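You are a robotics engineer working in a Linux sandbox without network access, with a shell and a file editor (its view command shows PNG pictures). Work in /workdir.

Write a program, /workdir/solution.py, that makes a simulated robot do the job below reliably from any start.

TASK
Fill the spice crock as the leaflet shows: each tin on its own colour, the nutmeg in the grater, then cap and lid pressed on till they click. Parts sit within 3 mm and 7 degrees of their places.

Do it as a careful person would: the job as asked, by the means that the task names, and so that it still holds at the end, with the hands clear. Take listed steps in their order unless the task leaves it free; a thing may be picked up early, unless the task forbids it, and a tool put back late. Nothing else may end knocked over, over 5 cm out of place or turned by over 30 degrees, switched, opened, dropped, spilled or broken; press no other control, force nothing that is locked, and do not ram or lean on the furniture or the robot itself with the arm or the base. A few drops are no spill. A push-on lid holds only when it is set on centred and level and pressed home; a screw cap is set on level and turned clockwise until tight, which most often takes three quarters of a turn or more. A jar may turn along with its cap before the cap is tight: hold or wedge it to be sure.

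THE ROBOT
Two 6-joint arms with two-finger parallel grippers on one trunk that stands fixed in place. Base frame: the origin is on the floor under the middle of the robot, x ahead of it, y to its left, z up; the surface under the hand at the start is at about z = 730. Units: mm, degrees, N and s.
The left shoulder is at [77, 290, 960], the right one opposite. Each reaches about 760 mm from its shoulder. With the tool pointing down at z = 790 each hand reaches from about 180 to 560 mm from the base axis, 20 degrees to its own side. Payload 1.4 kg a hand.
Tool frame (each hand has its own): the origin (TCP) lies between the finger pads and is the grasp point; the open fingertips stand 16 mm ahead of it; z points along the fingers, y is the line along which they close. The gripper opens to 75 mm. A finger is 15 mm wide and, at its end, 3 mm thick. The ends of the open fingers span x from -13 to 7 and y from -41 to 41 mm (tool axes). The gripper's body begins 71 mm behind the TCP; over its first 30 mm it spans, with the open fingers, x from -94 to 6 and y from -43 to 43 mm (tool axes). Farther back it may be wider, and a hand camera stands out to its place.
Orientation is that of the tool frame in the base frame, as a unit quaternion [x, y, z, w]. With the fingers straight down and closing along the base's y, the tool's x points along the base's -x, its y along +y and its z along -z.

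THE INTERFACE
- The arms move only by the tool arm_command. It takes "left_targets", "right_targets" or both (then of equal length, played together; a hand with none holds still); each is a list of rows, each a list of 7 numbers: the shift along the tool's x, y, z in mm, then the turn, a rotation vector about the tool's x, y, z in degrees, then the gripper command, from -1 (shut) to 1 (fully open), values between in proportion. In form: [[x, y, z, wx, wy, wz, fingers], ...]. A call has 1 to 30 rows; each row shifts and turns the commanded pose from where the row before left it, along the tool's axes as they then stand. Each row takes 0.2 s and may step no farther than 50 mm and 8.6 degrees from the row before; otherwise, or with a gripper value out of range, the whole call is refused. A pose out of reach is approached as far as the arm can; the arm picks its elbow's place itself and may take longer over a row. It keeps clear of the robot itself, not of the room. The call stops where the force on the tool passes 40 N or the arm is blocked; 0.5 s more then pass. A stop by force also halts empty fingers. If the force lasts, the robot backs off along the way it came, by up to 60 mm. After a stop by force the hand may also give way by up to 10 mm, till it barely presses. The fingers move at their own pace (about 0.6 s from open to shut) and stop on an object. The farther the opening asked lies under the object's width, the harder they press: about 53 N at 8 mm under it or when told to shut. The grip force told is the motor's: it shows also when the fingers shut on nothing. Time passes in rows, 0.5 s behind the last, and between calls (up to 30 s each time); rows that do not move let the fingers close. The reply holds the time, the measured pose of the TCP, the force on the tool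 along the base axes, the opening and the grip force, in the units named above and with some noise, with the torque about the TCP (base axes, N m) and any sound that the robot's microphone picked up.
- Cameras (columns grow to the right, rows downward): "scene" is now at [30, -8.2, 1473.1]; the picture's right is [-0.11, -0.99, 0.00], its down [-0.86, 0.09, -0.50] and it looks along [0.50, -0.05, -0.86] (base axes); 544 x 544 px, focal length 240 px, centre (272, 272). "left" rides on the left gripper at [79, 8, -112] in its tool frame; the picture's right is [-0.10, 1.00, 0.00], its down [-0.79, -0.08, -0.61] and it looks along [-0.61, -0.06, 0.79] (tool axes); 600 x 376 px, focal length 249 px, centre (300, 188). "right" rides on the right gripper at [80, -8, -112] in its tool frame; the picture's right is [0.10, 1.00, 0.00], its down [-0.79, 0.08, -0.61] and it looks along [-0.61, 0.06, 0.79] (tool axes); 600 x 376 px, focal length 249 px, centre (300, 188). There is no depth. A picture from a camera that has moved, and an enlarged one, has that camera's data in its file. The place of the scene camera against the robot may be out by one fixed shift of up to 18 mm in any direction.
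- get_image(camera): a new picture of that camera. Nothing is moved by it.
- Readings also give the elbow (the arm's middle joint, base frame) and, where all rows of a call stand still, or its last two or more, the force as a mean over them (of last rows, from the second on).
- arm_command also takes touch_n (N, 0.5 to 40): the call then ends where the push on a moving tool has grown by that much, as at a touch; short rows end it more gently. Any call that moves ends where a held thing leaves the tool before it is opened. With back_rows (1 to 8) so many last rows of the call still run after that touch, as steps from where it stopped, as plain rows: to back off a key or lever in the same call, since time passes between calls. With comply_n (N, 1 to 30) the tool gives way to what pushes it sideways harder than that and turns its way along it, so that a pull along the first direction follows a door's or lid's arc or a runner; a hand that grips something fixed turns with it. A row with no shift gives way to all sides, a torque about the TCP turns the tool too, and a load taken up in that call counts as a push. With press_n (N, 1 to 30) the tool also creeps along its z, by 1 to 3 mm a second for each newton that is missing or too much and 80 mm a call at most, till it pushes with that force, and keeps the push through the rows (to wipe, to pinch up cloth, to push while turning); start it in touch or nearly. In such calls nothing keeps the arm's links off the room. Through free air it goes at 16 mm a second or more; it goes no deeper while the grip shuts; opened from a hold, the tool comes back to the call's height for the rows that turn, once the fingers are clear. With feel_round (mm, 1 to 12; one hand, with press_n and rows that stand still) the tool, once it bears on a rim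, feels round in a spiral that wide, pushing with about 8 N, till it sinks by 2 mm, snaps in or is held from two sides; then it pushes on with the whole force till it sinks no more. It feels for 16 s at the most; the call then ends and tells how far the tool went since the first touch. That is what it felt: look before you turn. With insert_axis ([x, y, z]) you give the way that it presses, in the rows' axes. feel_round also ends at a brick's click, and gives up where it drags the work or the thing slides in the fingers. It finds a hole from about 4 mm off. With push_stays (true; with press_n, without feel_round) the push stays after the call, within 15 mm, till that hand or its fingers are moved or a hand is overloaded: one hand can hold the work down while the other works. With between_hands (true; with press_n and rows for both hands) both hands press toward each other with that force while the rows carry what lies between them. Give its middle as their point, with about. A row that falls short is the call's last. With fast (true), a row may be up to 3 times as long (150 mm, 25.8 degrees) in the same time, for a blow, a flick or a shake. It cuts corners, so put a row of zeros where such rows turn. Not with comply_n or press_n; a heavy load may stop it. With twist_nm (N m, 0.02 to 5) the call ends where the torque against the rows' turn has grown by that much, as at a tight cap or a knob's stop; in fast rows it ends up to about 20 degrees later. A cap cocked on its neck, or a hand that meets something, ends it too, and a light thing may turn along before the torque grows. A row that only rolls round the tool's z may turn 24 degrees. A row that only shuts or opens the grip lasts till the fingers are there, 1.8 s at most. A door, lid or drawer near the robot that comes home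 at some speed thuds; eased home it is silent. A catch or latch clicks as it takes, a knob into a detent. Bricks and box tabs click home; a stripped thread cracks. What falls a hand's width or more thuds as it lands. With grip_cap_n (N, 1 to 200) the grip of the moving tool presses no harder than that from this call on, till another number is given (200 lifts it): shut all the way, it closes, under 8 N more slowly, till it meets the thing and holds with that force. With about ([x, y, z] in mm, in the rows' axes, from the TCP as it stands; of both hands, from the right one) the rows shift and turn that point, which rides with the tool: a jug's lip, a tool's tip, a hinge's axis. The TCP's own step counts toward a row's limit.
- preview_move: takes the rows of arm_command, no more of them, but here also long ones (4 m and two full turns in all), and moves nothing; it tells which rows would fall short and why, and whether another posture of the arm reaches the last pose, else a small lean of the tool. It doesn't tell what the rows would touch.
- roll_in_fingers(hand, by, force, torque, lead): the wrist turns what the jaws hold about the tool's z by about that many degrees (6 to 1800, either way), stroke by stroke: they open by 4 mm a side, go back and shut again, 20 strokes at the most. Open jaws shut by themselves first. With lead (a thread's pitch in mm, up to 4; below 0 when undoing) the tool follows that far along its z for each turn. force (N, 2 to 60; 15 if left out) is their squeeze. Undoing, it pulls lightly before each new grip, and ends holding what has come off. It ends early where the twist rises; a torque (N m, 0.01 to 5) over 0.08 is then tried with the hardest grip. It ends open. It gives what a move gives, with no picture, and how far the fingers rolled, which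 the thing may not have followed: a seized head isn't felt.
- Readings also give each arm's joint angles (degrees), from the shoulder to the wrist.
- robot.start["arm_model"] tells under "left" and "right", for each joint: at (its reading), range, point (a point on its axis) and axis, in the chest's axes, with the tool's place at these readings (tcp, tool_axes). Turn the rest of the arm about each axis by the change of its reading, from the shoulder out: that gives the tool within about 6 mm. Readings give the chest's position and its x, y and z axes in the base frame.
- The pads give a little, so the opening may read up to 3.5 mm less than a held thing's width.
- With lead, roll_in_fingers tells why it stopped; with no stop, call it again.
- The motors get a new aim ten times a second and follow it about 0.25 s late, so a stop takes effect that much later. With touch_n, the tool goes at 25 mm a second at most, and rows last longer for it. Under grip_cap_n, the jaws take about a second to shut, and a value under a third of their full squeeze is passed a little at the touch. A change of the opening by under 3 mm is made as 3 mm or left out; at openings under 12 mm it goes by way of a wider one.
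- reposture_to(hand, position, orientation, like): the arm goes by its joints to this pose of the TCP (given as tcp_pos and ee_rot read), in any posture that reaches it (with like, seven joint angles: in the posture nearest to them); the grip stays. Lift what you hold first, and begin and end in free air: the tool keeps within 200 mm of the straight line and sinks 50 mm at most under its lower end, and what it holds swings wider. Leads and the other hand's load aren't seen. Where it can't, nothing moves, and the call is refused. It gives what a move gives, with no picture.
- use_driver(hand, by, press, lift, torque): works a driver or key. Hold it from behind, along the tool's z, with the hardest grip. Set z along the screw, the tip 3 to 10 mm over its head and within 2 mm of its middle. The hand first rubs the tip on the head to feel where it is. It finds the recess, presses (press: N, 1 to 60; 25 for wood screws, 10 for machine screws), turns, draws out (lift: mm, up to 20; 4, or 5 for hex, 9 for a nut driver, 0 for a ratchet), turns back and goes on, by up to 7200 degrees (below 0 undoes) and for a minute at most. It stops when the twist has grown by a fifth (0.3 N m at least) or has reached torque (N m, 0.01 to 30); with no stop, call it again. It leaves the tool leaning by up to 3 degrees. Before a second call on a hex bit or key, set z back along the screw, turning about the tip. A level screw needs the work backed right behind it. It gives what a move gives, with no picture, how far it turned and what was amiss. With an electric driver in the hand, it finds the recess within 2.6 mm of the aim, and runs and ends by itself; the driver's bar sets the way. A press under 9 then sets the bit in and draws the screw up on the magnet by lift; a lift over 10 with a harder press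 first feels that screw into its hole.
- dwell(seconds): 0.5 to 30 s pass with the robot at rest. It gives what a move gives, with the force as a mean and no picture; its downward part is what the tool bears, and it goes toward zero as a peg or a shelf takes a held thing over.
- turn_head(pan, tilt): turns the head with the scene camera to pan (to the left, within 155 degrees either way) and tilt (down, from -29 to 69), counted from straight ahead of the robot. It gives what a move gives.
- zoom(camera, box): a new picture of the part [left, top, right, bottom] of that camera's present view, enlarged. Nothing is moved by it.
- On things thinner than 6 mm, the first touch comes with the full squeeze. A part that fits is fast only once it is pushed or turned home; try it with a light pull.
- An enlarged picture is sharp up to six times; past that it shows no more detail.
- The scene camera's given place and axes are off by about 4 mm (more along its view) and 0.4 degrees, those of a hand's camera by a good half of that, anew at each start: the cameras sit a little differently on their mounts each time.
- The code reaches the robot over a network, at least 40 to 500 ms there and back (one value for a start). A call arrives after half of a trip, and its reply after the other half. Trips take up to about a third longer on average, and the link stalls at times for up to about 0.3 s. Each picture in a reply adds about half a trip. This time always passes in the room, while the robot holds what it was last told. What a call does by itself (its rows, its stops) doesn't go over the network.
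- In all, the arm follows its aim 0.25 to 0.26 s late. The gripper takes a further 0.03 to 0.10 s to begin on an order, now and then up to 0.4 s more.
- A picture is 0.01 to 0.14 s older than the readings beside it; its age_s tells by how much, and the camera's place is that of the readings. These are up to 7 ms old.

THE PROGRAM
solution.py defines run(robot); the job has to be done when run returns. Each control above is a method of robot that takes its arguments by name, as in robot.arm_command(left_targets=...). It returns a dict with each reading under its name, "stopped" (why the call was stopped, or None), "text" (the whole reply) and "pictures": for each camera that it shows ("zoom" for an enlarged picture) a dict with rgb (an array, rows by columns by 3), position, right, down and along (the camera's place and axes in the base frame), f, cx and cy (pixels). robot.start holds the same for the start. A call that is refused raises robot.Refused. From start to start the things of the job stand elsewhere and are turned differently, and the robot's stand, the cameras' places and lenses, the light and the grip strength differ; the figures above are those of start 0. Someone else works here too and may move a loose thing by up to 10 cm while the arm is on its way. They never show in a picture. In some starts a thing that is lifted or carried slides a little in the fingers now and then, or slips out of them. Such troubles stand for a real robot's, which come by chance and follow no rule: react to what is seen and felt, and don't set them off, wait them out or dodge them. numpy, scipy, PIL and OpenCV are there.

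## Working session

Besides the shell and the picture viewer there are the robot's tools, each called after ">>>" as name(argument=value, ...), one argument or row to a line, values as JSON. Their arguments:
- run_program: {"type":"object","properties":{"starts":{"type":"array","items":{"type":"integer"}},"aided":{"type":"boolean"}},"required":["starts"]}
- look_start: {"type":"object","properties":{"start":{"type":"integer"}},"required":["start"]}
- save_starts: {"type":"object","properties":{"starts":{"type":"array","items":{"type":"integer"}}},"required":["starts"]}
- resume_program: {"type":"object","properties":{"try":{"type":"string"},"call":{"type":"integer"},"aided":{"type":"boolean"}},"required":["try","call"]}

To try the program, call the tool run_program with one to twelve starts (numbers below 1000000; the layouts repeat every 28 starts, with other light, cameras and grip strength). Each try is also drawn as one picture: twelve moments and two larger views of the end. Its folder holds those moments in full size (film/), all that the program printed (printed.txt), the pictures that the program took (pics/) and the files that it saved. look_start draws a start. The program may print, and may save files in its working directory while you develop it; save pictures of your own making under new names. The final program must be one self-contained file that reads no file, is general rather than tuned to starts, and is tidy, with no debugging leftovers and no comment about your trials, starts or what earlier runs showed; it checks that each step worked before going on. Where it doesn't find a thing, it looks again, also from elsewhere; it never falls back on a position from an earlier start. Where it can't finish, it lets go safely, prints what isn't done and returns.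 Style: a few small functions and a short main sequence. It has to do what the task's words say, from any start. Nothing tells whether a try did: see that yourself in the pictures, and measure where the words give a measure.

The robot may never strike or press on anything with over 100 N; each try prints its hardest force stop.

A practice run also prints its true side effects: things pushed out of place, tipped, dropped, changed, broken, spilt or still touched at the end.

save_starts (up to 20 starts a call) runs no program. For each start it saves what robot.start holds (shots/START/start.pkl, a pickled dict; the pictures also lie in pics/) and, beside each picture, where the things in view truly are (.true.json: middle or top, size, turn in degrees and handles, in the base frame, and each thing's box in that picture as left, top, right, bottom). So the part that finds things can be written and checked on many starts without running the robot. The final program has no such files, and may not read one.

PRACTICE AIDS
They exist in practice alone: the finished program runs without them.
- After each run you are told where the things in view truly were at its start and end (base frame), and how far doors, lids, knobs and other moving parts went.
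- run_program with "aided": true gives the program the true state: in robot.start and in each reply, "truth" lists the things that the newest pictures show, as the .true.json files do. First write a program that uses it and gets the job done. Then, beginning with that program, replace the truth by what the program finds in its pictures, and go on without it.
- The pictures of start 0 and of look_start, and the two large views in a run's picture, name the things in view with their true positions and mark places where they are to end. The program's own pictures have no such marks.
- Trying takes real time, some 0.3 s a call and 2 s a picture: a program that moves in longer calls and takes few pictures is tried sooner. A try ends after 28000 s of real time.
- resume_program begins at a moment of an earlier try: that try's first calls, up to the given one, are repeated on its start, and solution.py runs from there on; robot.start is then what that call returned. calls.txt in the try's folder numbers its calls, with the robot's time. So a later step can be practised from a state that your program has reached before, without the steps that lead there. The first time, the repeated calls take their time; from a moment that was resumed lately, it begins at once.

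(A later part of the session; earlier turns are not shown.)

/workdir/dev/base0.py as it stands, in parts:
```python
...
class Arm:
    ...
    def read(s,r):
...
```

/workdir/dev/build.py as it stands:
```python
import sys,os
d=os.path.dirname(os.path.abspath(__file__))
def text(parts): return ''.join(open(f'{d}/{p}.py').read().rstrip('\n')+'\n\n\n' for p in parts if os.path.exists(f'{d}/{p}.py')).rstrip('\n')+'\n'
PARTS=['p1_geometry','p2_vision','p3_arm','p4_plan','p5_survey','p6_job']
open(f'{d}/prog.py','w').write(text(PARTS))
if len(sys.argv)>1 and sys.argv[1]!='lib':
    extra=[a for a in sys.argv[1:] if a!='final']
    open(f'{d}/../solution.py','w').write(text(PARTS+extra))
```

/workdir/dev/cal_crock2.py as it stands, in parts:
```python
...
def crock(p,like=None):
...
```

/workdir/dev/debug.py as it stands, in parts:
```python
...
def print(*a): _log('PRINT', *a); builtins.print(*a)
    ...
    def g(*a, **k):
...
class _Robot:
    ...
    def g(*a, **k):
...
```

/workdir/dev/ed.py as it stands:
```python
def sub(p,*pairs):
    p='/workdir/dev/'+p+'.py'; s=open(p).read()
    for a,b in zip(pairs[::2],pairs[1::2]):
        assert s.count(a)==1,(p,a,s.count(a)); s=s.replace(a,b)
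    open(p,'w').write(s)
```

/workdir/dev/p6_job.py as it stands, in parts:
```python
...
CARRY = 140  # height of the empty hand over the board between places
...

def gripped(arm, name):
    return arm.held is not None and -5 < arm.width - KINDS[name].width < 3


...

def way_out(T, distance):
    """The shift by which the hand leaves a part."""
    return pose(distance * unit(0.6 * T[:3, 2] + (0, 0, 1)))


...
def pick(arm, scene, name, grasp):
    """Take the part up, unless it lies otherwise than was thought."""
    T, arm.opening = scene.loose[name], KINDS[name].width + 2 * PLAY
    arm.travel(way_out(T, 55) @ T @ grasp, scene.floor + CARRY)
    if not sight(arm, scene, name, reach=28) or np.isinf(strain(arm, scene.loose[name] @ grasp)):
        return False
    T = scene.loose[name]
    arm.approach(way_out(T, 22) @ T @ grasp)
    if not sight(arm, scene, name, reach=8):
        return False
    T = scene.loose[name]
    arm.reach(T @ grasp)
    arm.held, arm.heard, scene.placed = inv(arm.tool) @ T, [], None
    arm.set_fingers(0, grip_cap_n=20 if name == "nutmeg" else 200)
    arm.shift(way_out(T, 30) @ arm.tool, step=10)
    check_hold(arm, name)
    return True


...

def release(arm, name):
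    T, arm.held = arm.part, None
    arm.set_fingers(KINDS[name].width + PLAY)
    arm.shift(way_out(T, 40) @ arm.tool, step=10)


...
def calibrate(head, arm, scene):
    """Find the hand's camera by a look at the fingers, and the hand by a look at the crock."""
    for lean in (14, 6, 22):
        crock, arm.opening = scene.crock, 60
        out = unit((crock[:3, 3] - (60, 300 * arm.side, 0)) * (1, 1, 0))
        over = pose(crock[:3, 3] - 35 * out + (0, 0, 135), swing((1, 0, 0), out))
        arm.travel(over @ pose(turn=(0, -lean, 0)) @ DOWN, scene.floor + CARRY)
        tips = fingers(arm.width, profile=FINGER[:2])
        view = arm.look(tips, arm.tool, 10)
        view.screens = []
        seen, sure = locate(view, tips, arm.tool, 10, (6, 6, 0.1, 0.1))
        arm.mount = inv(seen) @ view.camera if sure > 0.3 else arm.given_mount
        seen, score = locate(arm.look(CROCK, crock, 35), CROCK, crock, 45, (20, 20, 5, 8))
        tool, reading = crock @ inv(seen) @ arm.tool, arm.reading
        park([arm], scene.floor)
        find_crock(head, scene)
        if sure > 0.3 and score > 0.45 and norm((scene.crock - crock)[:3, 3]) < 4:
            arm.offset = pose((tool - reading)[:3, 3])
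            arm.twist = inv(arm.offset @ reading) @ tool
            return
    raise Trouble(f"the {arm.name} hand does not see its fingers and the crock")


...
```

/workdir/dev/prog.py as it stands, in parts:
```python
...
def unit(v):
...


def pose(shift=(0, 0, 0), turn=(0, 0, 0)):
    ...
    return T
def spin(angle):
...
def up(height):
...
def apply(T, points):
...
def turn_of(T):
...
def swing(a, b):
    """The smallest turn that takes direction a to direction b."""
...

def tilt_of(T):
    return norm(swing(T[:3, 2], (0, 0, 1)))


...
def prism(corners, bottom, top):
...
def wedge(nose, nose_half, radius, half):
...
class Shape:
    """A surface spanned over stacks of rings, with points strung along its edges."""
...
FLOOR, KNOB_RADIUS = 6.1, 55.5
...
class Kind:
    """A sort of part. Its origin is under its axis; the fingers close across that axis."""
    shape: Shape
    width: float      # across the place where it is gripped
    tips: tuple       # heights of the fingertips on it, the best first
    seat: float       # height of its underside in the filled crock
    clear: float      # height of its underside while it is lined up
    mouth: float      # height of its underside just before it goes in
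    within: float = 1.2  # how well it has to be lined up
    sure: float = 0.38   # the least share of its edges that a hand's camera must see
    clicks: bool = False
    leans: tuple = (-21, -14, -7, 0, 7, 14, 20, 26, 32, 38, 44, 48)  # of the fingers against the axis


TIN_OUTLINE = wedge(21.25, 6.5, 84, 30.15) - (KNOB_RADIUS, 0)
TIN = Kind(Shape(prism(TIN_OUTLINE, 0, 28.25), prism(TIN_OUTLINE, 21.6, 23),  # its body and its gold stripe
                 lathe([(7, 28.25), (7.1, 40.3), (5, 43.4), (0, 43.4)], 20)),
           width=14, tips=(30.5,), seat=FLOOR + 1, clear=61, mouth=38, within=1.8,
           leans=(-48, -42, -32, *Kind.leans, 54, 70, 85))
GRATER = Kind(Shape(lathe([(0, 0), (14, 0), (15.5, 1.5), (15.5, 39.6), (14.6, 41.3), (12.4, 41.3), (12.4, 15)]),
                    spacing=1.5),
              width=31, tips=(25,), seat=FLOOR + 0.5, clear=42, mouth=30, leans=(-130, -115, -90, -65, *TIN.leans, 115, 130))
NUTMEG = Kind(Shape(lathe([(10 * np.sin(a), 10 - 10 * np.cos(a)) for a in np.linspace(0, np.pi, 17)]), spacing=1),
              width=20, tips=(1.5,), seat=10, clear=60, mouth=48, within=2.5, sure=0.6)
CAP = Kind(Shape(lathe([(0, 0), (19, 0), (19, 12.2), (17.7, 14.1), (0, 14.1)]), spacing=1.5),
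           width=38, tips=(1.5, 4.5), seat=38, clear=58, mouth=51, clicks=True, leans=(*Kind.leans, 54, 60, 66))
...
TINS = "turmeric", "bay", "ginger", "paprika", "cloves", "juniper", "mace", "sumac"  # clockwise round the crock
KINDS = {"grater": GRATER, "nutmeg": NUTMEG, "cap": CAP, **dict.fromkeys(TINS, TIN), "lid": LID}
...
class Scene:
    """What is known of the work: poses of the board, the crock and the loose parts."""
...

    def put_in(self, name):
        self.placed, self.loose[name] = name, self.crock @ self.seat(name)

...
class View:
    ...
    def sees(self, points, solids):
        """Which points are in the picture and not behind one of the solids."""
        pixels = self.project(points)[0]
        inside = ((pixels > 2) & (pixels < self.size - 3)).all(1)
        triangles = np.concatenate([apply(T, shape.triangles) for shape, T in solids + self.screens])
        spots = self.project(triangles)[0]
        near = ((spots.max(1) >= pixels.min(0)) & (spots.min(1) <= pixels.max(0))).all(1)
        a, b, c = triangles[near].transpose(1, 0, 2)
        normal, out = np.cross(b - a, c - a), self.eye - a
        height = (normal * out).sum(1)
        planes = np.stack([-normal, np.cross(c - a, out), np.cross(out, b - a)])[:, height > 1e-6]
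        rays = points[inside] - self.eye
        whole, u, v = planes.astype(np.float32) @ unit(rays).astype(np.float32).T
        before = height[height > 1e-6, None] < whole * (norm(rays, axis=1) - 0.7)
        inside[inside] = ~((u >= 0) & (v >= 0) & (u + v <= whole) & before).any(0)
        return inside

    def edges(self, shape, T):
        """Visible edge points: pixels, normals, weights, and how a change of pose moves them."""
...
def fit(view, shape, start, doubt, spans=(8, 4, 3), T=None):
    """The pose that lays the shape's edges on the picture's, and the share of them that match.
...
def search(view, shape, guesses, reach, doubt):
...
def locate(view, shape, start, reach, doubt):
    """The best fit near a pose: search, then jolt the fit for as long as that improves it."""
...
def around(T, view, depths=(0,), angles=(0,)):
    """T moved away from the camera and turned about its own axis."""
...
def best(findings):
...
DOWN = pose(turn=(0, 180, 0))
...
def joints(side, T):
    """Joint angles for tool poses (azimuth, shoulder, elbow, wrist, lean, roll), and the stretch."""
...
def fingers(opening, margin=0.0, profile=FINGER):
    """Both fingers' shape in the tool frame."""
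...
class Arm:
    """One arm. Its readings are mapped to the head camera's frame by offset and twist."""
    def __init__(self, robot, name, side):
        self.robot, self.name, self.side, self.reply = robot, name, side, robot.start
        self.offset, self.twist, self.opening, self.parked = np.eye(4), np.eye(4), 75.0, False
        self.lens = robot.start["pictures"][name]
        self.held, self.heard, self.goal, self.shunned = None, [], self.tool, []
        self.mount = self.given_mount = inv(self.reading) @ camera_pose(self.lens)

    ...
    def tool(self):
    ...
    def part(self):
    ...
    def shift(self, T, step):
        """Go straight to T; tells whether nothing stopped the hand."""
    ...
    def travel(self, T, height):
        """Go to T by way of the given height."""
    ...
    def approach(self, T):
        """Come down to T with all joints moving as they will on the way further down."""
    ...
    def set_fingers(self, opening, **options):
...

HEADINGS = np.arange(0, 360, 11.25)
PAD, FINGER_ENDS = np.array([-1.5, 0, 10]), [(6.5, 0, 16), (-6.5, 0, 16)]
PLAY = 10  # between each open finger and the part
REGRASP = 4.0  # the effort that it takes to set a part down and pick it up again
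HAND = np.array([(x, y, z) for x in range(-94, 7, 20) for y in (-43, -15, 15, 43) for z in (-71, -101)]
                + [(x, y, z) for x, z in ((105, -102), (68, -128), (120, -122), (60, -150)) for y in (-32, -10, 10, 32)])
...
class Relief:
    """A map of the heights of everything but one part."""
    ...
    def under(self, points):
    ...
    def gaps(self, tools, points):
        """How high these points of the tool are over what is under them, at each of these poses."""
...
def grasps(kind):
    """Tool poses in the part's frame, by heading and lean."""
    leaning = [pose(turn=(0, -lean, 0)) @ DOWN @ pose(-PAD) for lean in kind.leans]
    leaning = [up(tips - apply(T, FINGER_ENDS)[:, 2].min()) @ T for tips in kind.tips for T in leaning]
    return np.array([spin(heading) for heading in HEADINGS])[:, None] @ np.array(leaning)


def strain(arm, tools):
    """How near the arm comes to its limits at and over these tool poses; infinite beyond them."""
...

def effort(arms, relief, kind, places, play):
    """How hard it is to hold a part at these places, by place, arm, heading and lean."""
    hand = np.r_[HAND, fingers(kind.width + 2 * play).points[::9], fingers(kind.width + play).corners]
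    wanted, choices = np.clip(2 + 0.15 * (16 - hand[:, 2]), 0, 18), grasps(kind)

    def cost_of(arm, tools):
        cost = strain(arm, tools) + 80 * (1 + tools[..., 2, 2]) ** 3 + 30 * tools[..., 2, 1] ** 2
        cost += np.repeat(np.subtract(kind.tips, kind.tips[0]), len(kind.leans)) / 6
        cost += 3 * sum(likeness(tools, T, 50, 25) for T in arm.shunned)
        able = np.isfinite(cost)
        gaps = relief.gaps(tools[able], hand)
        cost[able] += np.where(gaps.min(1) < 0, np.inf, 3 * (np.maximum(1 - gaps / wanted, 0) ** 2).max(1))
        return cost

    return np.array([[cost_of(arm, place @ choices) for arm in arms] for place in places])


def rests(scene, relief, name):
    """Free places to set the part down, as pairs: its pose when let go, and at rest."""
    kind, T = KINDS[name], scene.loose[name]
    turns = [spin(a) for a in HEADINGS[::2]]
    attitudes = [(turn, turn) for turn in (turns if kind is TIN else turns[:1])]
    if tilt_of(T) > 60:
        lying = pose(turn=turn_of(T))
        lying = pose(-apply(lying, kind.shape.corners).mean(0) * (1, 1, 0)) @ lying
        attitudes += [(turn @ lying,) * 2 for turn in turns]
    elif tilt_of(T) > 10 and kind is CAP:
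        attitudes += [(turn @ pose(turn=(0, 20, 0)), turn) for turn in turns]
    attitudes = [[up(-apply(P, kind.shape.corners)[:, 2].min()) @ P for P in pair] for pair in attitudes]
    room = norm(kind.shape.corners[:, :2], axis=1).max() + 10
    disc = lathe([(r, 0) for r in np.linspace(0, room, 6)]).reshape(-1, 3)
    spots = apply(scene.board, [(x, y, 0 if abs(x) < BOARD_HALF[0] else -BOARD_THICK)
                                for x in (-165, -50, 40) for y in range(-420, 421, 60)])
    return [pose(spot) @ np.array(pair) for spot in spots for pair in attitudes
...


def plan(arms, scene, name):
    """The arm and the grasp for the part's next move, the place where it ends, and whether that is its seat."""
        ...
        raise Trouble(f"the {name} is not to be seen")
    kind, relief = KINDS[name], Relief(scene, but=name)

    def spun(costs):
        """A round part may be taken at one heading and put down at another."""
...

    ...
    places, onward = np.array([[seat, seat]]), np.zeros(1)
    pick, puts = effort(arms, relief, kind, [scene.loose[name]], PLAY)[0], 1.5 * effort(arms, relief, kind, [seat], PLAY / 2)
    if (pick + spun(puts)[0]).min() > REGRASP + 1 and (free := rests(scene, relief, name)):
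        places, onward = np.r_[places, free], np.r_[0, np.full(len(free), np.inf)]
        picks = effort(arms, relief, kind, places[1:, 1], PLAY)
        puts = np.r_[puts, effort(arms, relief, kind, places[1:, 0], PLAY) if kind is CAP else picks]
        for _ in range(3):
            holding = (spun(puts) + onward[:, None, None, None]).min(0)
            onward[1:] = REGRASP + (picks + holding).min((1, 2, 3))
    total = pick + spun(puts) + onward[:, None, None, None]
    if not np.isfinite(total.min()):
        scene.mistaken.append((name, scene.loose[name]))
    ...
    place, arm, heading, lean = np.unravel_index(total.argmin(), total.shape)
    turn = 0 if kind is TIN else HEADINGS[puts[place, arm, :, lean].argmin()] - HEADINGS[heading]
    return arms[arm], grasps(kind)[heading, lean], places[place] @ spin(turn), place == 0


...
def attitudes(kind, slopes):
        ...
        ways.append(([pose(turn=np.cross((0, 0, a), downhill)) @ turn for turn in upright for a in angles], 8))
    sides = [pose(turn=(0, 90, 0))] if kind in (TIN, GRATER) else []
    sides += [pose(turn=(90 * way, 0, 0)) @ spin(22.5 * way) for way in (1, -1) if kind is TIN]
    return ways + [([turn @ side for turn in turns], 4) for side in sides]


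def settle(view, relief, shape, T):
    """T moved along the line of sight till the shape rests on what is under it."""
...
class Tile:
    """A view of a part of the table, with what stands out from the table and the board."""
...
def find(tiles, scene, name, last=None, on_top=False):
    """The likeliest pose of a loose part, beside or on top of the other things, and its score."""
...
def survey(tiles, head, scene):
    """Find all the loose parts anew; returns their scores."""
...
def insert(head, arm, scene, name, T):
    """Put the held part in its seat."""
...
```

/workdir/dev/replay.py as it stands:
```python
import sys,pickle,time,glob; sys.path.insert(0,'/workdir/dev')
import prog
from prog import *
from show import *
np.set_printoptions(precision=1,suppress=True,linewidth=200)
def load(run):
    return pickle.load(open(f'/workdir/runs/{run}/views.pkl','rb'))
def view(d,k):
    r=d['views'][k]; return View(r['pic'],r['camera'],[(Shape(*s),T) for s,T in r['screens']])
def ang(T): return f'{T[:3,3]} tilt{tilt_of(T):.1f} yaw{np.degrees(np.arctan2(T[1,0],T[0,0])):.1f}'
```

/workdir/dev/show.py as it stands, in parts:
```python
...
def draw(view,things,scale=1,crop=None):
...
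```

View /tmp/g.png

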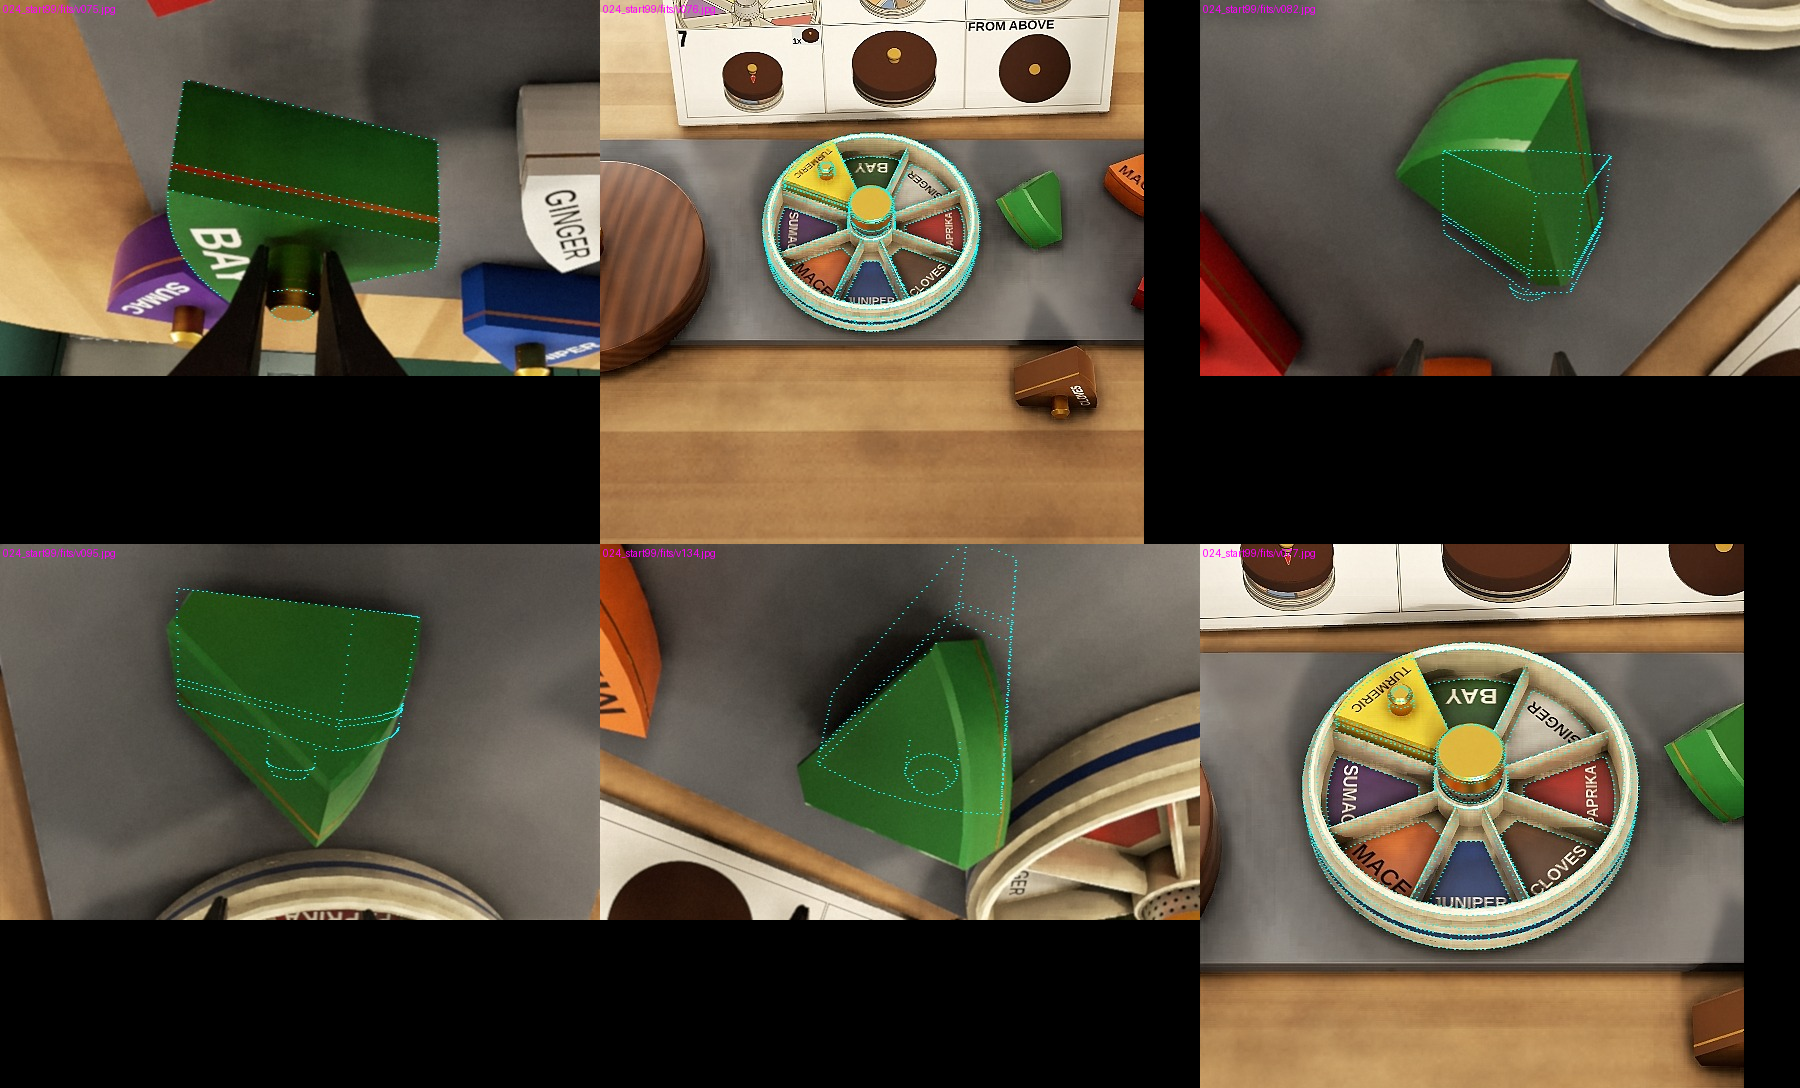

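```bash
cd /workdir/dev
cat > /tmp/mem2.py <<'E'
import sys; sys.path.insert(0,'/workdir/dev')
from replay import *
import tracemalloc, resource
d=load('024_start100')
ks=[k for k,v in enumerate(d['views']) if 'scene' in v]; k=ks[-1]
b,c,bays,loose,seated=d['views'][k]['scene']; sc=Scene(b,c,bays,dict(loose),seated); print(seated)
def peak(name,f):
    tracemalloc.start(); t0=time.time(); r=f(); print(name, tracemalloc.get_traced_memory()[1]//2**20,'MB',round(time.time()-t0,2),'s'); tracemalloc.stop(); return r
filled=peak('filled',sc.filled_crock); print(len(filled.triangles),len(filled.points))
v=view(d,k-1)
peak('edges',lambda:v.edges(filled,c))
peak('fit',lambda:fit(v,filled,c,(5,.1,.1,5)))
peak('search',lambda:search(v,filled,around(c,v,(0,),(0,-8,8)),110,(20,4,.1,8)))
tiles=peak('tiles',lambda:[Tile(view(d,j),sc) for j in (k,k+1,k+2)])
peak('find',lambda:find(tiles,sc,'lid'))
peak('find',lambda:find(tiles,sc,'bay',on_top=True))
d9=load('024_start99'); print(d9['truth']['bay'])
E
OMP_NUM_THREADS=1 python3 /tmp/mem2.py
python3 - <<'E'
import sys; sys.path.insert(0,'/workdir/dev')
from replay import *
c=np.array([532.4,-57.5,754.9])
for lean in (14,6,22):
    out=unit((c-(60,300,0))*(1,1,0)); over=pose(c-35*out+(0,0,135),swing((1,0,0),out))@pose(turn=(0,-lean,0))@DOWN
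    print(joints(1,over))
E
```

```text
['grater', 'nutmeg', 'cap', 'turmeric', 'bay', 'ginger', 'paprika', 'cloves', 'juniper', 'mace', 'sumac']
filled 4 MB 0.02 s
4176 17256
edges 220 MB 0.25 s
fit 223 MB 0.23 s
search 251 MB 2.22 s
tiles 60 MB 0.24 s
find 66 MB 1.4 s
find 20 MB 22.96 s
{'name': 'bay wedge tin', 'centre': [506.0, -146.0, 760.0], 'size': [63.0, 60.0, 45.0], 'yaw': 161.0, 'tilt': 133, 'foot_top_z': [716.0, 805.0]}
(array([-37.1,  25.6,  14.6,   3.1,   0. ,  -0. ]), np.float64(550.129104156426))
(array([-37.1,  24.5,  14.6,  -3.8,   0. ,  -0. ]), np.float64(582.4998192660423))
(array([-37.1,  26.3,  14.6,  10.4,   0. ,  -0. ]), np.float64(516.6878790018912))
```

```bash
cd /workdir/dev; cat > /tmp/up.py <<'E'
import sys; sys.path.insert(0,'/workdir/dev')
from replay import *
from PIL import Image
d=load('024_start99')
b,c,bays,loose,seated=d['views'][78]['scene']; sc=Scene(b,c,bays,dict(loose),seated)
relief=Relief(replace(sc,loose={}),but='bay',margin=1)
downs=[(-.28,.68,.68),(-.28,-.68,.68),(.54,0,.84),(-.45,0,.89),(.01,0,1)]
def shape(inset,z0,z1):
    o=TIN_OUTLINE; inner=wedge(21.25+inset,6.5-inset*.67,84-inset,30.15-inset*1.4)-(KNOB_RADIUS,0)
    body=prism(o,z1,28.25); foot=prism(inner,z0,z0)
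    return Shape(np.r_[foot[:2],body[1:]],*TIN.shape.stacks[1:])
T0=None; ims=[]
for nm,S in (('plain',TIN.shape),('ch2',shape(2,-1,1)),('ch3',shape(3,-1,2))):
  row=[]
  for k in (79,78,82,95,134):
    v=view(d,k); F=[]
    for dn in downs:
        G=[settle(v,relief,S,pose((494,-128,768))@spin(a)@pose(turn=swing(unit(np.array(dn)),(0,0,-1)))@pose((3,0,-21))) for a in range(0,360,15)]
        F.append(search(v,S,G,30,(10,4,4,10)))
    T,s=best(F)
    if k>80: T,s=locate(v,S,T,10,(10,10,4,8))
    print(nm,k,[round(float(f[1]),2) for f in F],round(s,2),ang(T))
    if k>80: row.append(draw(v,[(S,T)]))
  ims.append(np.hstack(row))
Image.fromarray(np.vstack(ims)).save('/tmp/g.png')
E
OMP_NUM_THREADS=1 python3 /tmp/up.py
```

```text
plain 79 [0.34, 0.6, 0.36, 0.42, 0.34] 0.6 [ 490.2 -141.9  781.8] tilt133.6 yaw160.0
plain 78 [0.35, 0.58, 0.37, 0.39, 0.33] 0.58 [ 492.2 -142.6  779.1] tilt133.7 yaw159.8
plain 82 [0.24, 0.56, 0.37, 0.2, 0.28] 0.56 [ 496.8 -142.5  781.8] tilt130.3 yaw162.1
plain 95 [0.21, 0.54, 0.19, 0.29, 0.23] 0.54 [ 495.3 -146.8  777.7] tilt133.3 yaw161.4
plain 134 [0.23, 0.55, 0.24, 0.2, 0.29] 0.55 [ 494.6 -146.7  780.7] tilt133.5 yaw161.1
ch2 79 [0.39, 0.59, 0.32, 0.35, 0.28] 0.59 [ 490.1 -141.6  783.4] tilt134.5 yaw160.5
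ch2 78 [0.4, 0.58, 0.34, 0.36, 0.3] 0.58 [ 490.4 -141.7  783.1] tilt134.5 yaw159.8
ch2 82 [0.18, 0.55, 0.24, 0.17, 0.22] 0.55 [ 496.8 -142.6  782.7] tilt129.8 yaw162.4
ch2 95 [0.18, 0.44, 0.17, 0.26, 0.17] 0.44 [ 495.4 -147.4  779.3] tilt133.3 yaw161.5
ch2 134 [0.18, 0.44, 0.2, 0.18, 0.23] 0.44 [ 493.6 -148.2  782.8] tilt134.0 yaw160.9
ch3 79 [0.39, 0.52, 0.29, 0.32, 0.26] 0.52 [ 489.5 -142.   784. ] tilt134.1 yaw160.5
ch3 78 [0.41, 0.52, 0.36, 0.32, 0.26] 0.52 [ 489.9 -142.3  783.2] tilt133.8 yaw160.1
ch3 82 [0.19, 0.41, 0.23, 0.2, 0.21] 0.41 [ 497.  -142.4  783.6] tilt131.7 yaw162.4
ch3 95 [0.18, 0.38, 0.17, 0.26, 0.18] 0.39 [ 495.7 -147.4  783. ] tilt136.8 yaw160.9
ch3 134 [0.17, 0.39, 0.18, 0.19, 0.24] 0.39 [ 493.1 -147.9  782.8] tilt134.8 yaw159.2
```

View /tmp/g.png

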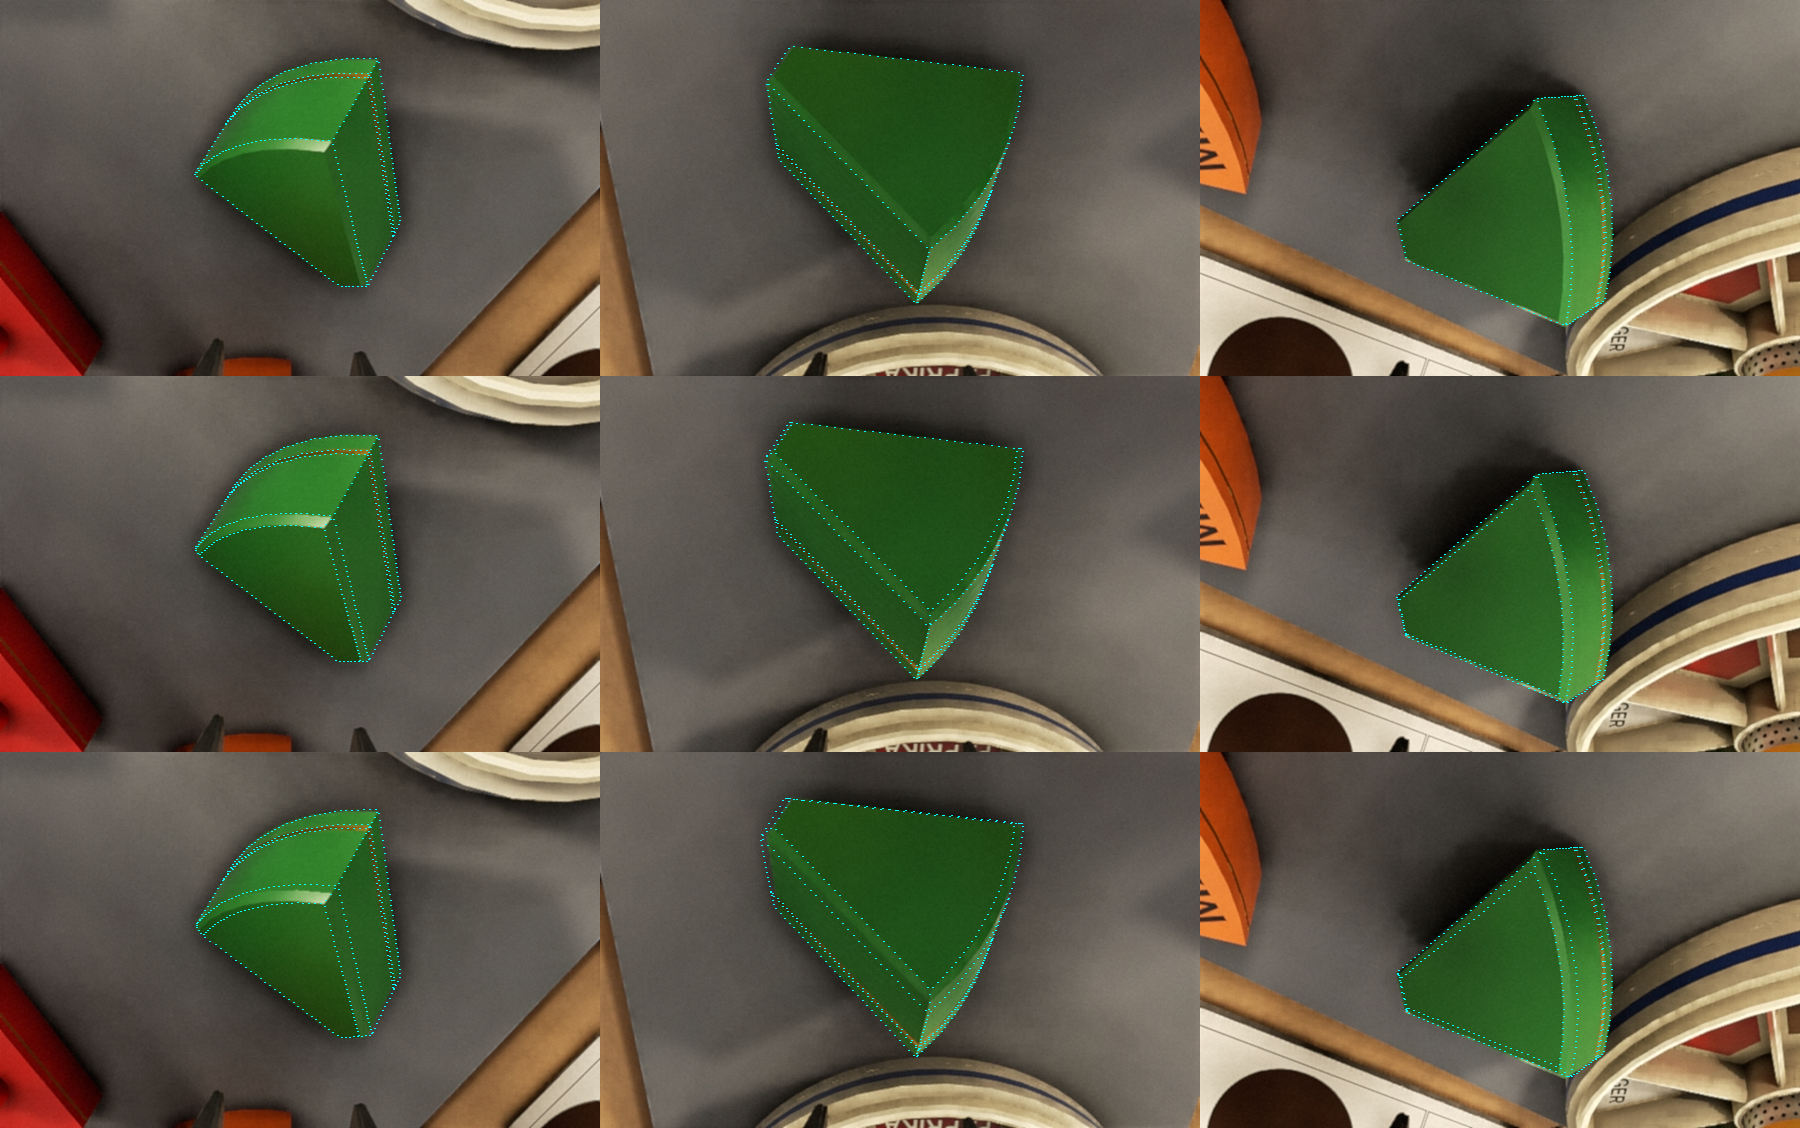

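```bash
cd /workdir/dev; cp -r /workdir/dev /tmp/dev_backup_024 2>/dev/null; cat > /tmp/e3.py <<'E'
import sys; sys.path.insert(0,'/workdir/dev')
from ed import sub
sub('p1_geometry',
'''    leans: tuple = (-21, -14, -7, 0, 7, 14, 20, 26, 32, 38, 44, 48)  # of the fingers against the axis
''','''    leans: tuple = (-21, -14, -7, 0, 7, 14, 20, 26, 32, 38, 44, 48)  # of the fingers against the axis
    headings: tuple = tuple(np.arange(0, 360, 11.25))                # of the fingers round the axis
    off_axis: float = 0  # where along x it is gripped
    play: float = 10     # between it and each open finger
    sides: tuple = ()    # its directions that may point down when it has fallen over
''',
'''           leans=(-48, -42, -32, *Kind.leans, 54, 70, 85))
''','''           leans=(-48, -42, -32, *Kind.leans, 54, 70, 85),
           sides=((-38, 92, 0), (-38, -92, 0), (1, 0, 0),
                  (-28, 68, 68), (-28, -68, 68), (54, 0, 84), (-45, 0, 89), (1, 0, 100)))
UPTURNED_TIN = replace(TIN, width=62.8, tips=(14,), leans=range(90, 271, 15), headings=(90, 270), off_axis=-2.9, play=6)
''',
'''              width=31, tips=(25,), seat=FLOOR + 0.5, clear=42, mouth=30, leans=(-130, -115, -90, -65, *TIN.leans, 115, 130))
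''','''              width=31, tips=(25,), seat=FLOOR + 0.5, clear=42, mouth=30,
              leans=(-130, -115, -90, -65, *TIN.leans, 115, 130), sides=((1, 0, 0),))
''',
'''def tilt_of(T):
''','''def lying_on(side):
    return pose(turn=swing(side, (0, 0, -1)))


def tilt_of(T):
''',
'''    def put_in(self, name):
''','''    def taken_as(self, name):
        """How the loose part has to be gripped."""
        return UPTURNED_TIN if name in TINS and tilt_of(self.loose[name]) > 115 else KINDS[name]

    def put_in(self, name):
''')
sub('p2_vision',
'''        planes = np.stack([-normal, np.cross(c - a, out), np.cross(out, b - a)])[:, height > 1e-6]
        rays = points[inside] - self.eye
        whole, u, v = planes.astype(np.float32) @ unit(rays).astype(np.float32).T
        before = height[height > 1e-6, None] < whole * (norm(rays, axis=1) - 0.7)
        inside[inside] = ~((u >= 0) & (v >= 0) & (u + v <= whole) & before).any(0)
        return inside
''','''        planes = np.stack([-normal, np.cross(c - a, out), np.cross(out, b - a)])[:, height > 1e-6]
        planes = (planes / height[height > 1e-6, None]).astype(np.float32)
        rays = (points - self.eye - 0.7 * unit(points - self.eye)).astype(np.float32)
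        for batch in np.array_split(np.flatnonzero(inside), len(points) // 300 + 1):
            whole, u, v = planes @ rays[batch].T
            inside[batch] = ~((u >= 0) & (v >= 0) & (u + v <= whole) & (whole > 1)).any(0)
        return inside
''')
sub('p3_arm',
'''        self.held, self.heard, self.goal, self.shunned = None, [], self.tool, []
''','''        self.held, self.kind, self.heard, self.goal, self.shunned = None, None, [], self.tool, []
''')
sub('p4_plan',
'''HEADINGS = np.arange(0, 360, 11.25)
''','',
'''PLAY = 10  # between each open finger and the part
''','',
'''    return np.array([spin(heading) for heading in HEADINGS])[:, None] @ np.array(leaning)
''','''    return np.array([pose((kind.off_axis, 0, 0), (0, 0, a)) for a in kind.headings])[:, None] @ np.array(leaning)
''',
'''def effort(arms, relief, kind, places, play):
    """How hard it is to hold a part at these places, by place, arm, heading and lean."""
''','''def effort(arms, relief, kind, places, opened=1.0):
    """How hard it is to hold a part at these places, by place, arm, heading and lean."""
    play = opened * kind.play
''',
'''    turns = [spin(a) for a in HEADINGS[::2]]
''','''    turns = [spin(a) for a in kind.headings[::2]]
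''',
'''    if tilt_of(T) > 60:
        lying = pose(turn=turn_of(T))
        lying = pose(-apply(lying, kind.shape.corners).mean(0) * (1, 1, 0)) @ lying
        attitudes += [(turn @ lying,) * 2 for turn in turns]
''','''    if tilt_of(T) > 60:
        for side in kind.sides[:2] if scene.taken_as(name) is UPTURNED_TIN else [-T[2, :3]]:
            lying = lying_on(side) @ pose(-kind.shape.corners.mean(0))
            attitudes += [(turn @ lying,) * 2 for turn in turns]
''',
'''    kind, relief = KINDS[name], Relief(scene, but=name)

    def spun''','''    kind, taken, relief = KINDS[name], scene.taken_as(name), Relief(scene, but=name)

    def spun''',
'''    pick, puts = effort(arms, relief, kind, [scene.loose[name]], PLAY)[0], 1.5 * effort(arms, relief, kind, [seat], PLAY / 2)
    if (pick + spun(puts)[0]).min() > REGRASP + 1 and (free := rests(scene, relief, name)):
''','''    pick, puts = effort(arms, relief, taken, [scene.loose[name]])[0], 1.5 * effort(arms, relief, kind, [seat], 0.5)
    direct = taken is kind and (pick + spun(puts)[0]).min() < REGRASP + 1
    if not direct and (free := rests(scene, relief, name)):
''',
'''        picks = effort(arms, relief, kind, places[1:, 1], PLAY)
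        puts = np.r_[puts, effort(arms, relief, kind, places[1:, 0], PLAY) if kind is CAP else picks]
''','''        picks = effort(arms, relief, kind, places[1:, 1])
        puts = np.r_[puts, effort(arms, relief, kind, places[1:, 0]) if kind is CAP else picks]
''',
'''    total = pick + spun(puts) + onward[:, None, None, None]
''','''    if taken is not kind:
        puts = effort(arms, relief, taken, places[:, 0])
    total = pick + spun(puts) + onward[:, None, None, None]
''',
'''    turn = 0 if kind is TIN else HEADINGS[puts[place, arm, :, lean].argmin()] - HEADINGS[heading]
    return arms[arm], grasps(kind)[heading, lean], places[place] @ spin(turn), place == 0
''','''    turn = 0 if kind is TIN else kind.headings[puts[place, arm, :, lean].argmin()] - kind.headings[heading]
    return arms[arm], grasps(taken)[heading, lean], places[place] @ spin(turn), place == 0
''')
sub('p5_survey',
'''    sides = [pose(turn=(0, 90, 0))] if kind in (TIN, GRATER) else []
    sides += [pose(turn=(90 * way, 0, 0)) @ spin(22.5 * way) for way in (1, -1) if kind is TIN]
    return ways + [([turn @ side for turn in turns], 4) for side in sides]
''','''    return ways + [([turn @ lying_on(side) for turn in turns], 4) for side in kind.sides]
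''')
sub('p6_job',
'''def gripped(arm, name):
    return arm.held is not None and -5 < arm.width - KINDS[name].width < 3
''','''def gripped(arm):
    return arm.held is not None and -5 < arm.width - arm.kind.width < 3
''',
'''def way_out(T, distance):
    """The shift by which the hand leaves a part."""
    return pose(distance * unit(0.6 * T[:3, 2] + (0, 0, 1)))
''','''def backed_off(tool, T, distance):
    """The tool's pose when it has gone this far from a part at T."""
    way, across = 0.6 * T[:3, 2] + (0, 0, 1), tool[:3, 1]
    return pose(distance * unit(way - (way @ across) * across)) @ tool
''',
'''    T, arm.opening = scene.loose[name], KINDS[name].width + 2 * PLAY
    arm.travel(way_out(T, 55) @ T @ grasp, scene.floor + CARRY)
''','''    T, arm.kind = scene.loose[name], scene.taken_as(name)
    arm.opening = arm.kind.width + 2 * arm.kind.play
    arm.travel(backed_off(T @ grasp, T, 55), scene.floor + CARRY)
''',
'arm.approach(way_out(T, 22) @ T @ grasp)','arm.approach(backed_off(T @ grasp, T, 22))',
'arm.shift(way_out(T, 30) @ arm.tool, step=10)','arm.shift(backed_off(arm.tool, T, 30), step=10)',
'''def release(arm, name):
    T, arm.held = arm.part, None
    arm.set_fingers(KINDS[name].width + PLAY)
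    arm.shift(way_out(T, 40) @ arm.tool, step=10)
''','''def release(arm):
    T, arm.held = arm.part, None
    arm.set_fingers(arm.kind.width + 10)
    arm.shift(backed_off(arm.tool, T, 40), step=10)
''',
'''    for lean in (14, 6, 22):
        crock, arm.opening = scene.crock, 60
        out = unit((crock[:3, 3] - (60, 300 * arm.side, 0)) * (1, 1, 0))
        over = pose(crock[:3, 3] - 35 * out + (0, 0, 135), swing((1, 0, 0), out))
''','''    for lean in (14, 22, 30):
        crock, arm.opening = scene.crock, 60
        out = (crock[:3, 3] - (60, 300 * arm.side, 0)) * (1, 1, 0)
        over = pose(crock[:3, 3] - max(35, norm(out) - 490) * unit(out) + (0, 0, 135), swing((1, 0, 0), out))
''')
import re
p='/workdir/dev/p6_job.py'; s=open(p).read(); s=s.replace('gripped(arm, name)','gripped(arm)').replace('release(arm, name)','release(arm)'); open(p,'w').write(s)
E
python3 /tmp/e3.py; python3 build.py lib; OMP_NUM_THREADS=1 python3 /tmp/mem2.py; cat t_plan.py | head -40
```

```text
['grater', 'nutmeg', 'cap', 'turmeric', 'bay', 'ginger', 'paprika', 'cloves', 'juniper', 'mace', 'sumac']
filled 4 MB 0.03 s
4176 17256
edges 15 MB 0.04 s
fit 17 MB 0.11 s
search 47 MB 1.33 s
tiles 60 MB 0.23 s
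find 66 MB 1.5 s
find 20 MB 30.67 s
{'name': 'bay wedge tin', 'centre': [506.0, -146.0, 760.0], 'size': [63.0, 60.0, 45.0], 'yaw': 161.0, 'tilt': 133, 'foot_top_z': [716.0, 805.0]}
import sys,pickle,glob,time; sys.path.insert(0,'/workdir/dev')
from prog import *
np.set_printoptions(precision=0,suppress=True,linewidth=200)
class R: start=pickle.load(open('/workdir/shots/0/start.pkl','rb'))
def one(f):
    board,crock,bays,loose=pickle.load(open(f,'rb'))
    sc=Scene(board,crock,bays,loose); arms=(Arm(R,'left',1),Arm(R,'right',-1)); out=[]; t=time.time()
    for a in arms: a.offset=pose((0,0,board[2,3]-742))
    for name in KINDS:
        s=''
        for k in range(5):
            try: arm,g,(T,rest),final=plan(arms,sc,name)
            except Trouble as e: s+='FAIL'; sc.put_in(name) if name in sc.loose else None; break
            lean=np.degrees(np.arctan2(g[2,0]*0+np.hypot(g[0,2],g[1,2]),-g[2,2]))
            s+=f'{arm.name[0]}{lean:.0f}'+('' if final else '>')
            if final: sc.put_in(name); break
            sc.loose[name]=rest
        else: s+='LOOP'; sc.put_in(name)
        out.append(f'{name[:3]}:{s}')
    n=int(f.split('start')[1][:-4])
    return f'L{n%28} {time.time()-t:.0f}s '+' '.join(out)
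if __name__=='__main__':
    from multiprocessing import Pool
    fs=[f for f in sorted(glob.glob('/tmp/scene_*.pkl')) if len(sys.argv)<2 or any(a in f for a in sys.argv[1:])]
    with Pool(2) as p:
        for r in p.imap(one,fs): print(r,flush=True)
```

```bash
cd /workdir/dev; cat > /tmp/up2.py <<'E'
import sys; sys.path.insert(0,'/workdir/dev')
from replay import *
import resource
class R: start=pickle.load(open('/workdir/shots/0/start.pkl','rb'))
d=load('024_start99')
b,c,bays,loose,seated=d['views'][78]['scene']
def one(i):
    sc=Scene(b,c,bays,dict(loose),seated); arms=(Arm(R,'left',1),Arm(R,'right',-1)); rng=np.random.default_rng(i); t=time.time()
    for a in arms: a.offset=pose((0,0,b[2,3]-742))
    if i==0:
        class H:
            def look(s,*a): return view(d,81)
        r=survey([Tile(view(d,k),sc) for k in (78,79,80)],H(),sc); s=f'{r["bay"]:.2f} {ang(sc.loose["bay"])} '
    else:
        rel=Relief(sc,but='bay',margin=1)
        while True:
            T=pose((rng.uniform(330,570),rng.uniform(-450,0),0))@spin(rng.uniform(0,360))@lying_on(TIN.sides[3+i%5])
            p=apply(T,TIN.shape.points); u=rel.under(p)
            if np.ptp(u)<2: break
        sc.loose['bay']=up(u.max()-p[:,2].min())@T; s=ang(sc.loose['bay'])+' '
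    for k in range(5):
        try: arm,g,(T,rest),final=plan(arms,sc,'bay')
        except Trouble as e: s+='FAIL'; break
        tl=lambda P: f'{tilt_of(P@g@DOWN):.0f}/{np.degrees(np.arcsin((P@g)[2,1])):.0f}'
        s+=f'{arm.name[0]} {tl(sc.loose["bay"])}>{tl(T)} t{tilt_of(T):.0f}'+('.' if final else ' | ')
        if final: break
        sc.loose['bay']=rest
    return s+f' {time.time()-t:.0f}s {resource.getrusage(0).ru_maxrss//1024}MB'
from multiprocessing import Pool
with Pool(2) as p:
    for r in p.imap(one,range(12)): print(r,flush=True)
E
OMP_NUM_THREADS=1 python3 /tmp/up2.py
```

```text
0.45 [ 490.1 -141.9  781.9] tilt133.5 yaw160.0 FAIL 21s 362MB
[ 438.8 -389.7  781.6] tilt132.8 yaw107.1 FAIL 2s 247MB
[ 433.8 -148.8  787.5] tilt147.3 yaw-27.8 FAIL 2s 247MB
[ 445.  -378.1  789.3] tilt153.2 yaw84.4 FAIL 2s 247MB
[ 455.3 -161.5  791.8] tilt179.4 yaw158.1 FAIL 2s 247MB
[523.2 -86.4 781.6] tilt132.8 yaw-136.5 FAIL 2s 247MB
[332.1  -9.6 769.6] tilt132.8 yaw-100.3 FAIL 2s 247MB
[ 442.3 -313.6  787.5] tilt147.3 yaw-79.8 FAIL 2s 247MB
[ 435.1 -282.3  789.3] tilt153.2 yaw-141.5 FAIL 2s 247MB
[ 516.6 -127.8  791.8] tilt179.4 yaw149.5 FAIL 2s 247MB
[ 454.3 -304.9  781.6] tilt132.8 yaw139.7 FAIL 2s 247MB
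[ 519.1 -148.3  781.6] tilt132.8 yaw146.5 FAIL 2s 247MB
```

```bash
cd /workdir/dev; cat > /tmp/up3.py <<'E'
import sys; sys.path.insert(0,'/workdir/dev')
from replay import *
class R: start=pickle.load(open('/workdir/shots/0/start.pkl','rb'))
d=load('024_start99')
b,c,bays,loose,seated=d['views'][78]['scene']
sc=Scene(b,c,bays,dict(loose),seated); arms=(Arm(R,'left',1),Arm(R,'right',-1))
for a in arms: a.offset=pose((0,0,b[2,3]-742))
sc.loose['bay']=T=pose((490,-142,782))@spin(137)@lying_on(TIN.sides[4]); print(ang(T))
rel=Relief(sc,but='bay'); free=np.array(rests(sc,rel,'bay')); print(len(free))
e=effort(arms,rel,UPTURNED_TIN,[T])[0]; print(e[1])
p=effort(arms,rel,UPTURNED_TIN,free[:,0]); print(p.min((0,1)))
G=grasps(UPTURNED_TIN); print([apply(g,PAD) for g in G[0]])
hand=np.r_[HAND, fingers(75).points[::9], fingers(69).corners]
print(rel.gaps(T@G[0],hand).min(1), strain(arms[1],T@G))
E
OMP_NUM_THREADS=1 python3 /tmp/up3.py
```

```text
[ 490. -142.  782.] tilt132.8 yaw99.0
576
[[inf inf inf inf inf inf inf inf inf inf inf inf inf]
 [inf inf inf 3.8 2.4 2.7 inf inf inf inf inf inf inf]]
[[inf inf inf inf inf inf inf inf inf inf inf inf inf]
 [inf inf inf inf inf inf inf inf inf inf inf inf inf]]
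[array([-2.9,  0. , 22. ]), array([-2.9,  0. , 20.2]), array([-2.9,  0. , 17.9]), array([-2.9,  0. , 15.4]), array([-2.9,  0. , 12.8]), array([-2.9,  0. , 10.3]), array([-2.9,  0. ,  8. ]), array([-2.9,  0. ,  9.5]), array([-2.9,  0. , 11.3]), array([-2.9,  0. , 13.3]), array([-2.9,  0. , 15.3]), array([-2.9,  0. , 17.3]), array([-2.9,  0. , 19. ])]
[-132.3 -131.1 -105.2  -83.7  -61.5  -34.7  -32.5   -6.1    8.7    7.7    5.3    2.8    0.9] [[inf inf inf inf inf inf inf inf inf inf inf inf inf]
 [inf inf inf 1.5 0.  0.  0.  0.  inf inf inf inf inf]]
```

```bash
cd /workdir/dev; cat > /tmp/e4.py <<'E'
import sys; sys.path.insert(0,'/workdir/dev')
from ed import sub
sub('p4_plan',
'''    attitudes = [(turn, turn) for turn in (turns if kind is TIN else turns[:1])]
    if tilt_of(T) > 60:
        for side in kind.sides[:2] if scene.taken_as(name) is UPTURNED_TIN else [-T[2, :3]]:
            lying = lying_on(side) @ pose(-kind.shape.corners.mean(0))
            attitudes += [(turn @ lying,) * 2 for turn in turns]
    elif tilt_of(T) > 10 and kind is CAP:
        attitudes += [(turn @ pose(turn=(0, 20, 0)), turn) for turn in turns]
''','''    attitudes = [(turn, turn) for turn in (turns if kind is TIN else turns[:1])]
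    if tilt_of(T) > 60:
        flanks = [(np.add(side, (20, 0, 0)), side) for side in kind.sides[:2]]  # leaves room for a finger at the nose
        for sides in flanks if scene.taken_as(name) is UPTURNED_TIN else [(-T[2, :3],) * 2]:
            attitudes += [[turn @ lying_on(side) @ pose(-kind.shape.corners.mean(0)) for side in sides] for turn in turns]
    elif tilt_of(T) > 10 and kind is CAP:
        attitudes += [(turn @ pose(turn=(0, 20, 0)), turn) for turn in turns]
''')
E
python3 /tmp/e4.py; python3 build.py lib; OMP_NUM_THREADS=1 python3 /tmp/up2.py
```

```text
0.45 [ 490.1 -141.9  781.9] tilt133.5 yaw160.0 FAIL 21s 363MB
[ 438.8 -389.7  781.6] tilt132.8 yaw107.1 r 16/16>46/11 t90 | l 42/0>48/0 t0 | l 32/0>32/0 t0. 3s 247MB
[ 433.8 -148.8  787.5] tilt147.3 yaw-27.8 FAIL 2s 247MB
[ 445.  -378.1  789.3] tilt153.2 yaw84.4 FAIL 2s 247MB
[ 455.3 -161.5  791.8] tilt179.4 yaw158.1 FAIL 2s 247MB
[523.2 -86.4 781.6] tilt132.8 yaw-136.5 FAIL 2s 247MB
[332.1  -9.6 769.6] tilt132.8 yaw-100.3 r 22/16>32/11 t90 | l 42/0>48/0 t0 | l 32/0>32/0 t0. 3s 247MB
[ 442.3 -313.6  787.5] tilt147.3 yaw-79.8 FAIL 2s 247MB
[ 435.1 -282.3  789.3] tilt153.2 yaw-141.5 FAIL 2s 247MB
[ 516.6 -127.8  791.8] tilt179.4 yaw149.5 FAIL 2s 247MB
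[ 454.3 -304.9  781.6] tilt132.8 yaw139.7 r 34/16>19/11 t90 | l 48/-0>42/0 t0 | l 32/0>32/0 t0. 3s 247MB
[ 519.1 -148.3  781.6] tilt132.8 yaw146.5 FAIL 2s 363MB
```

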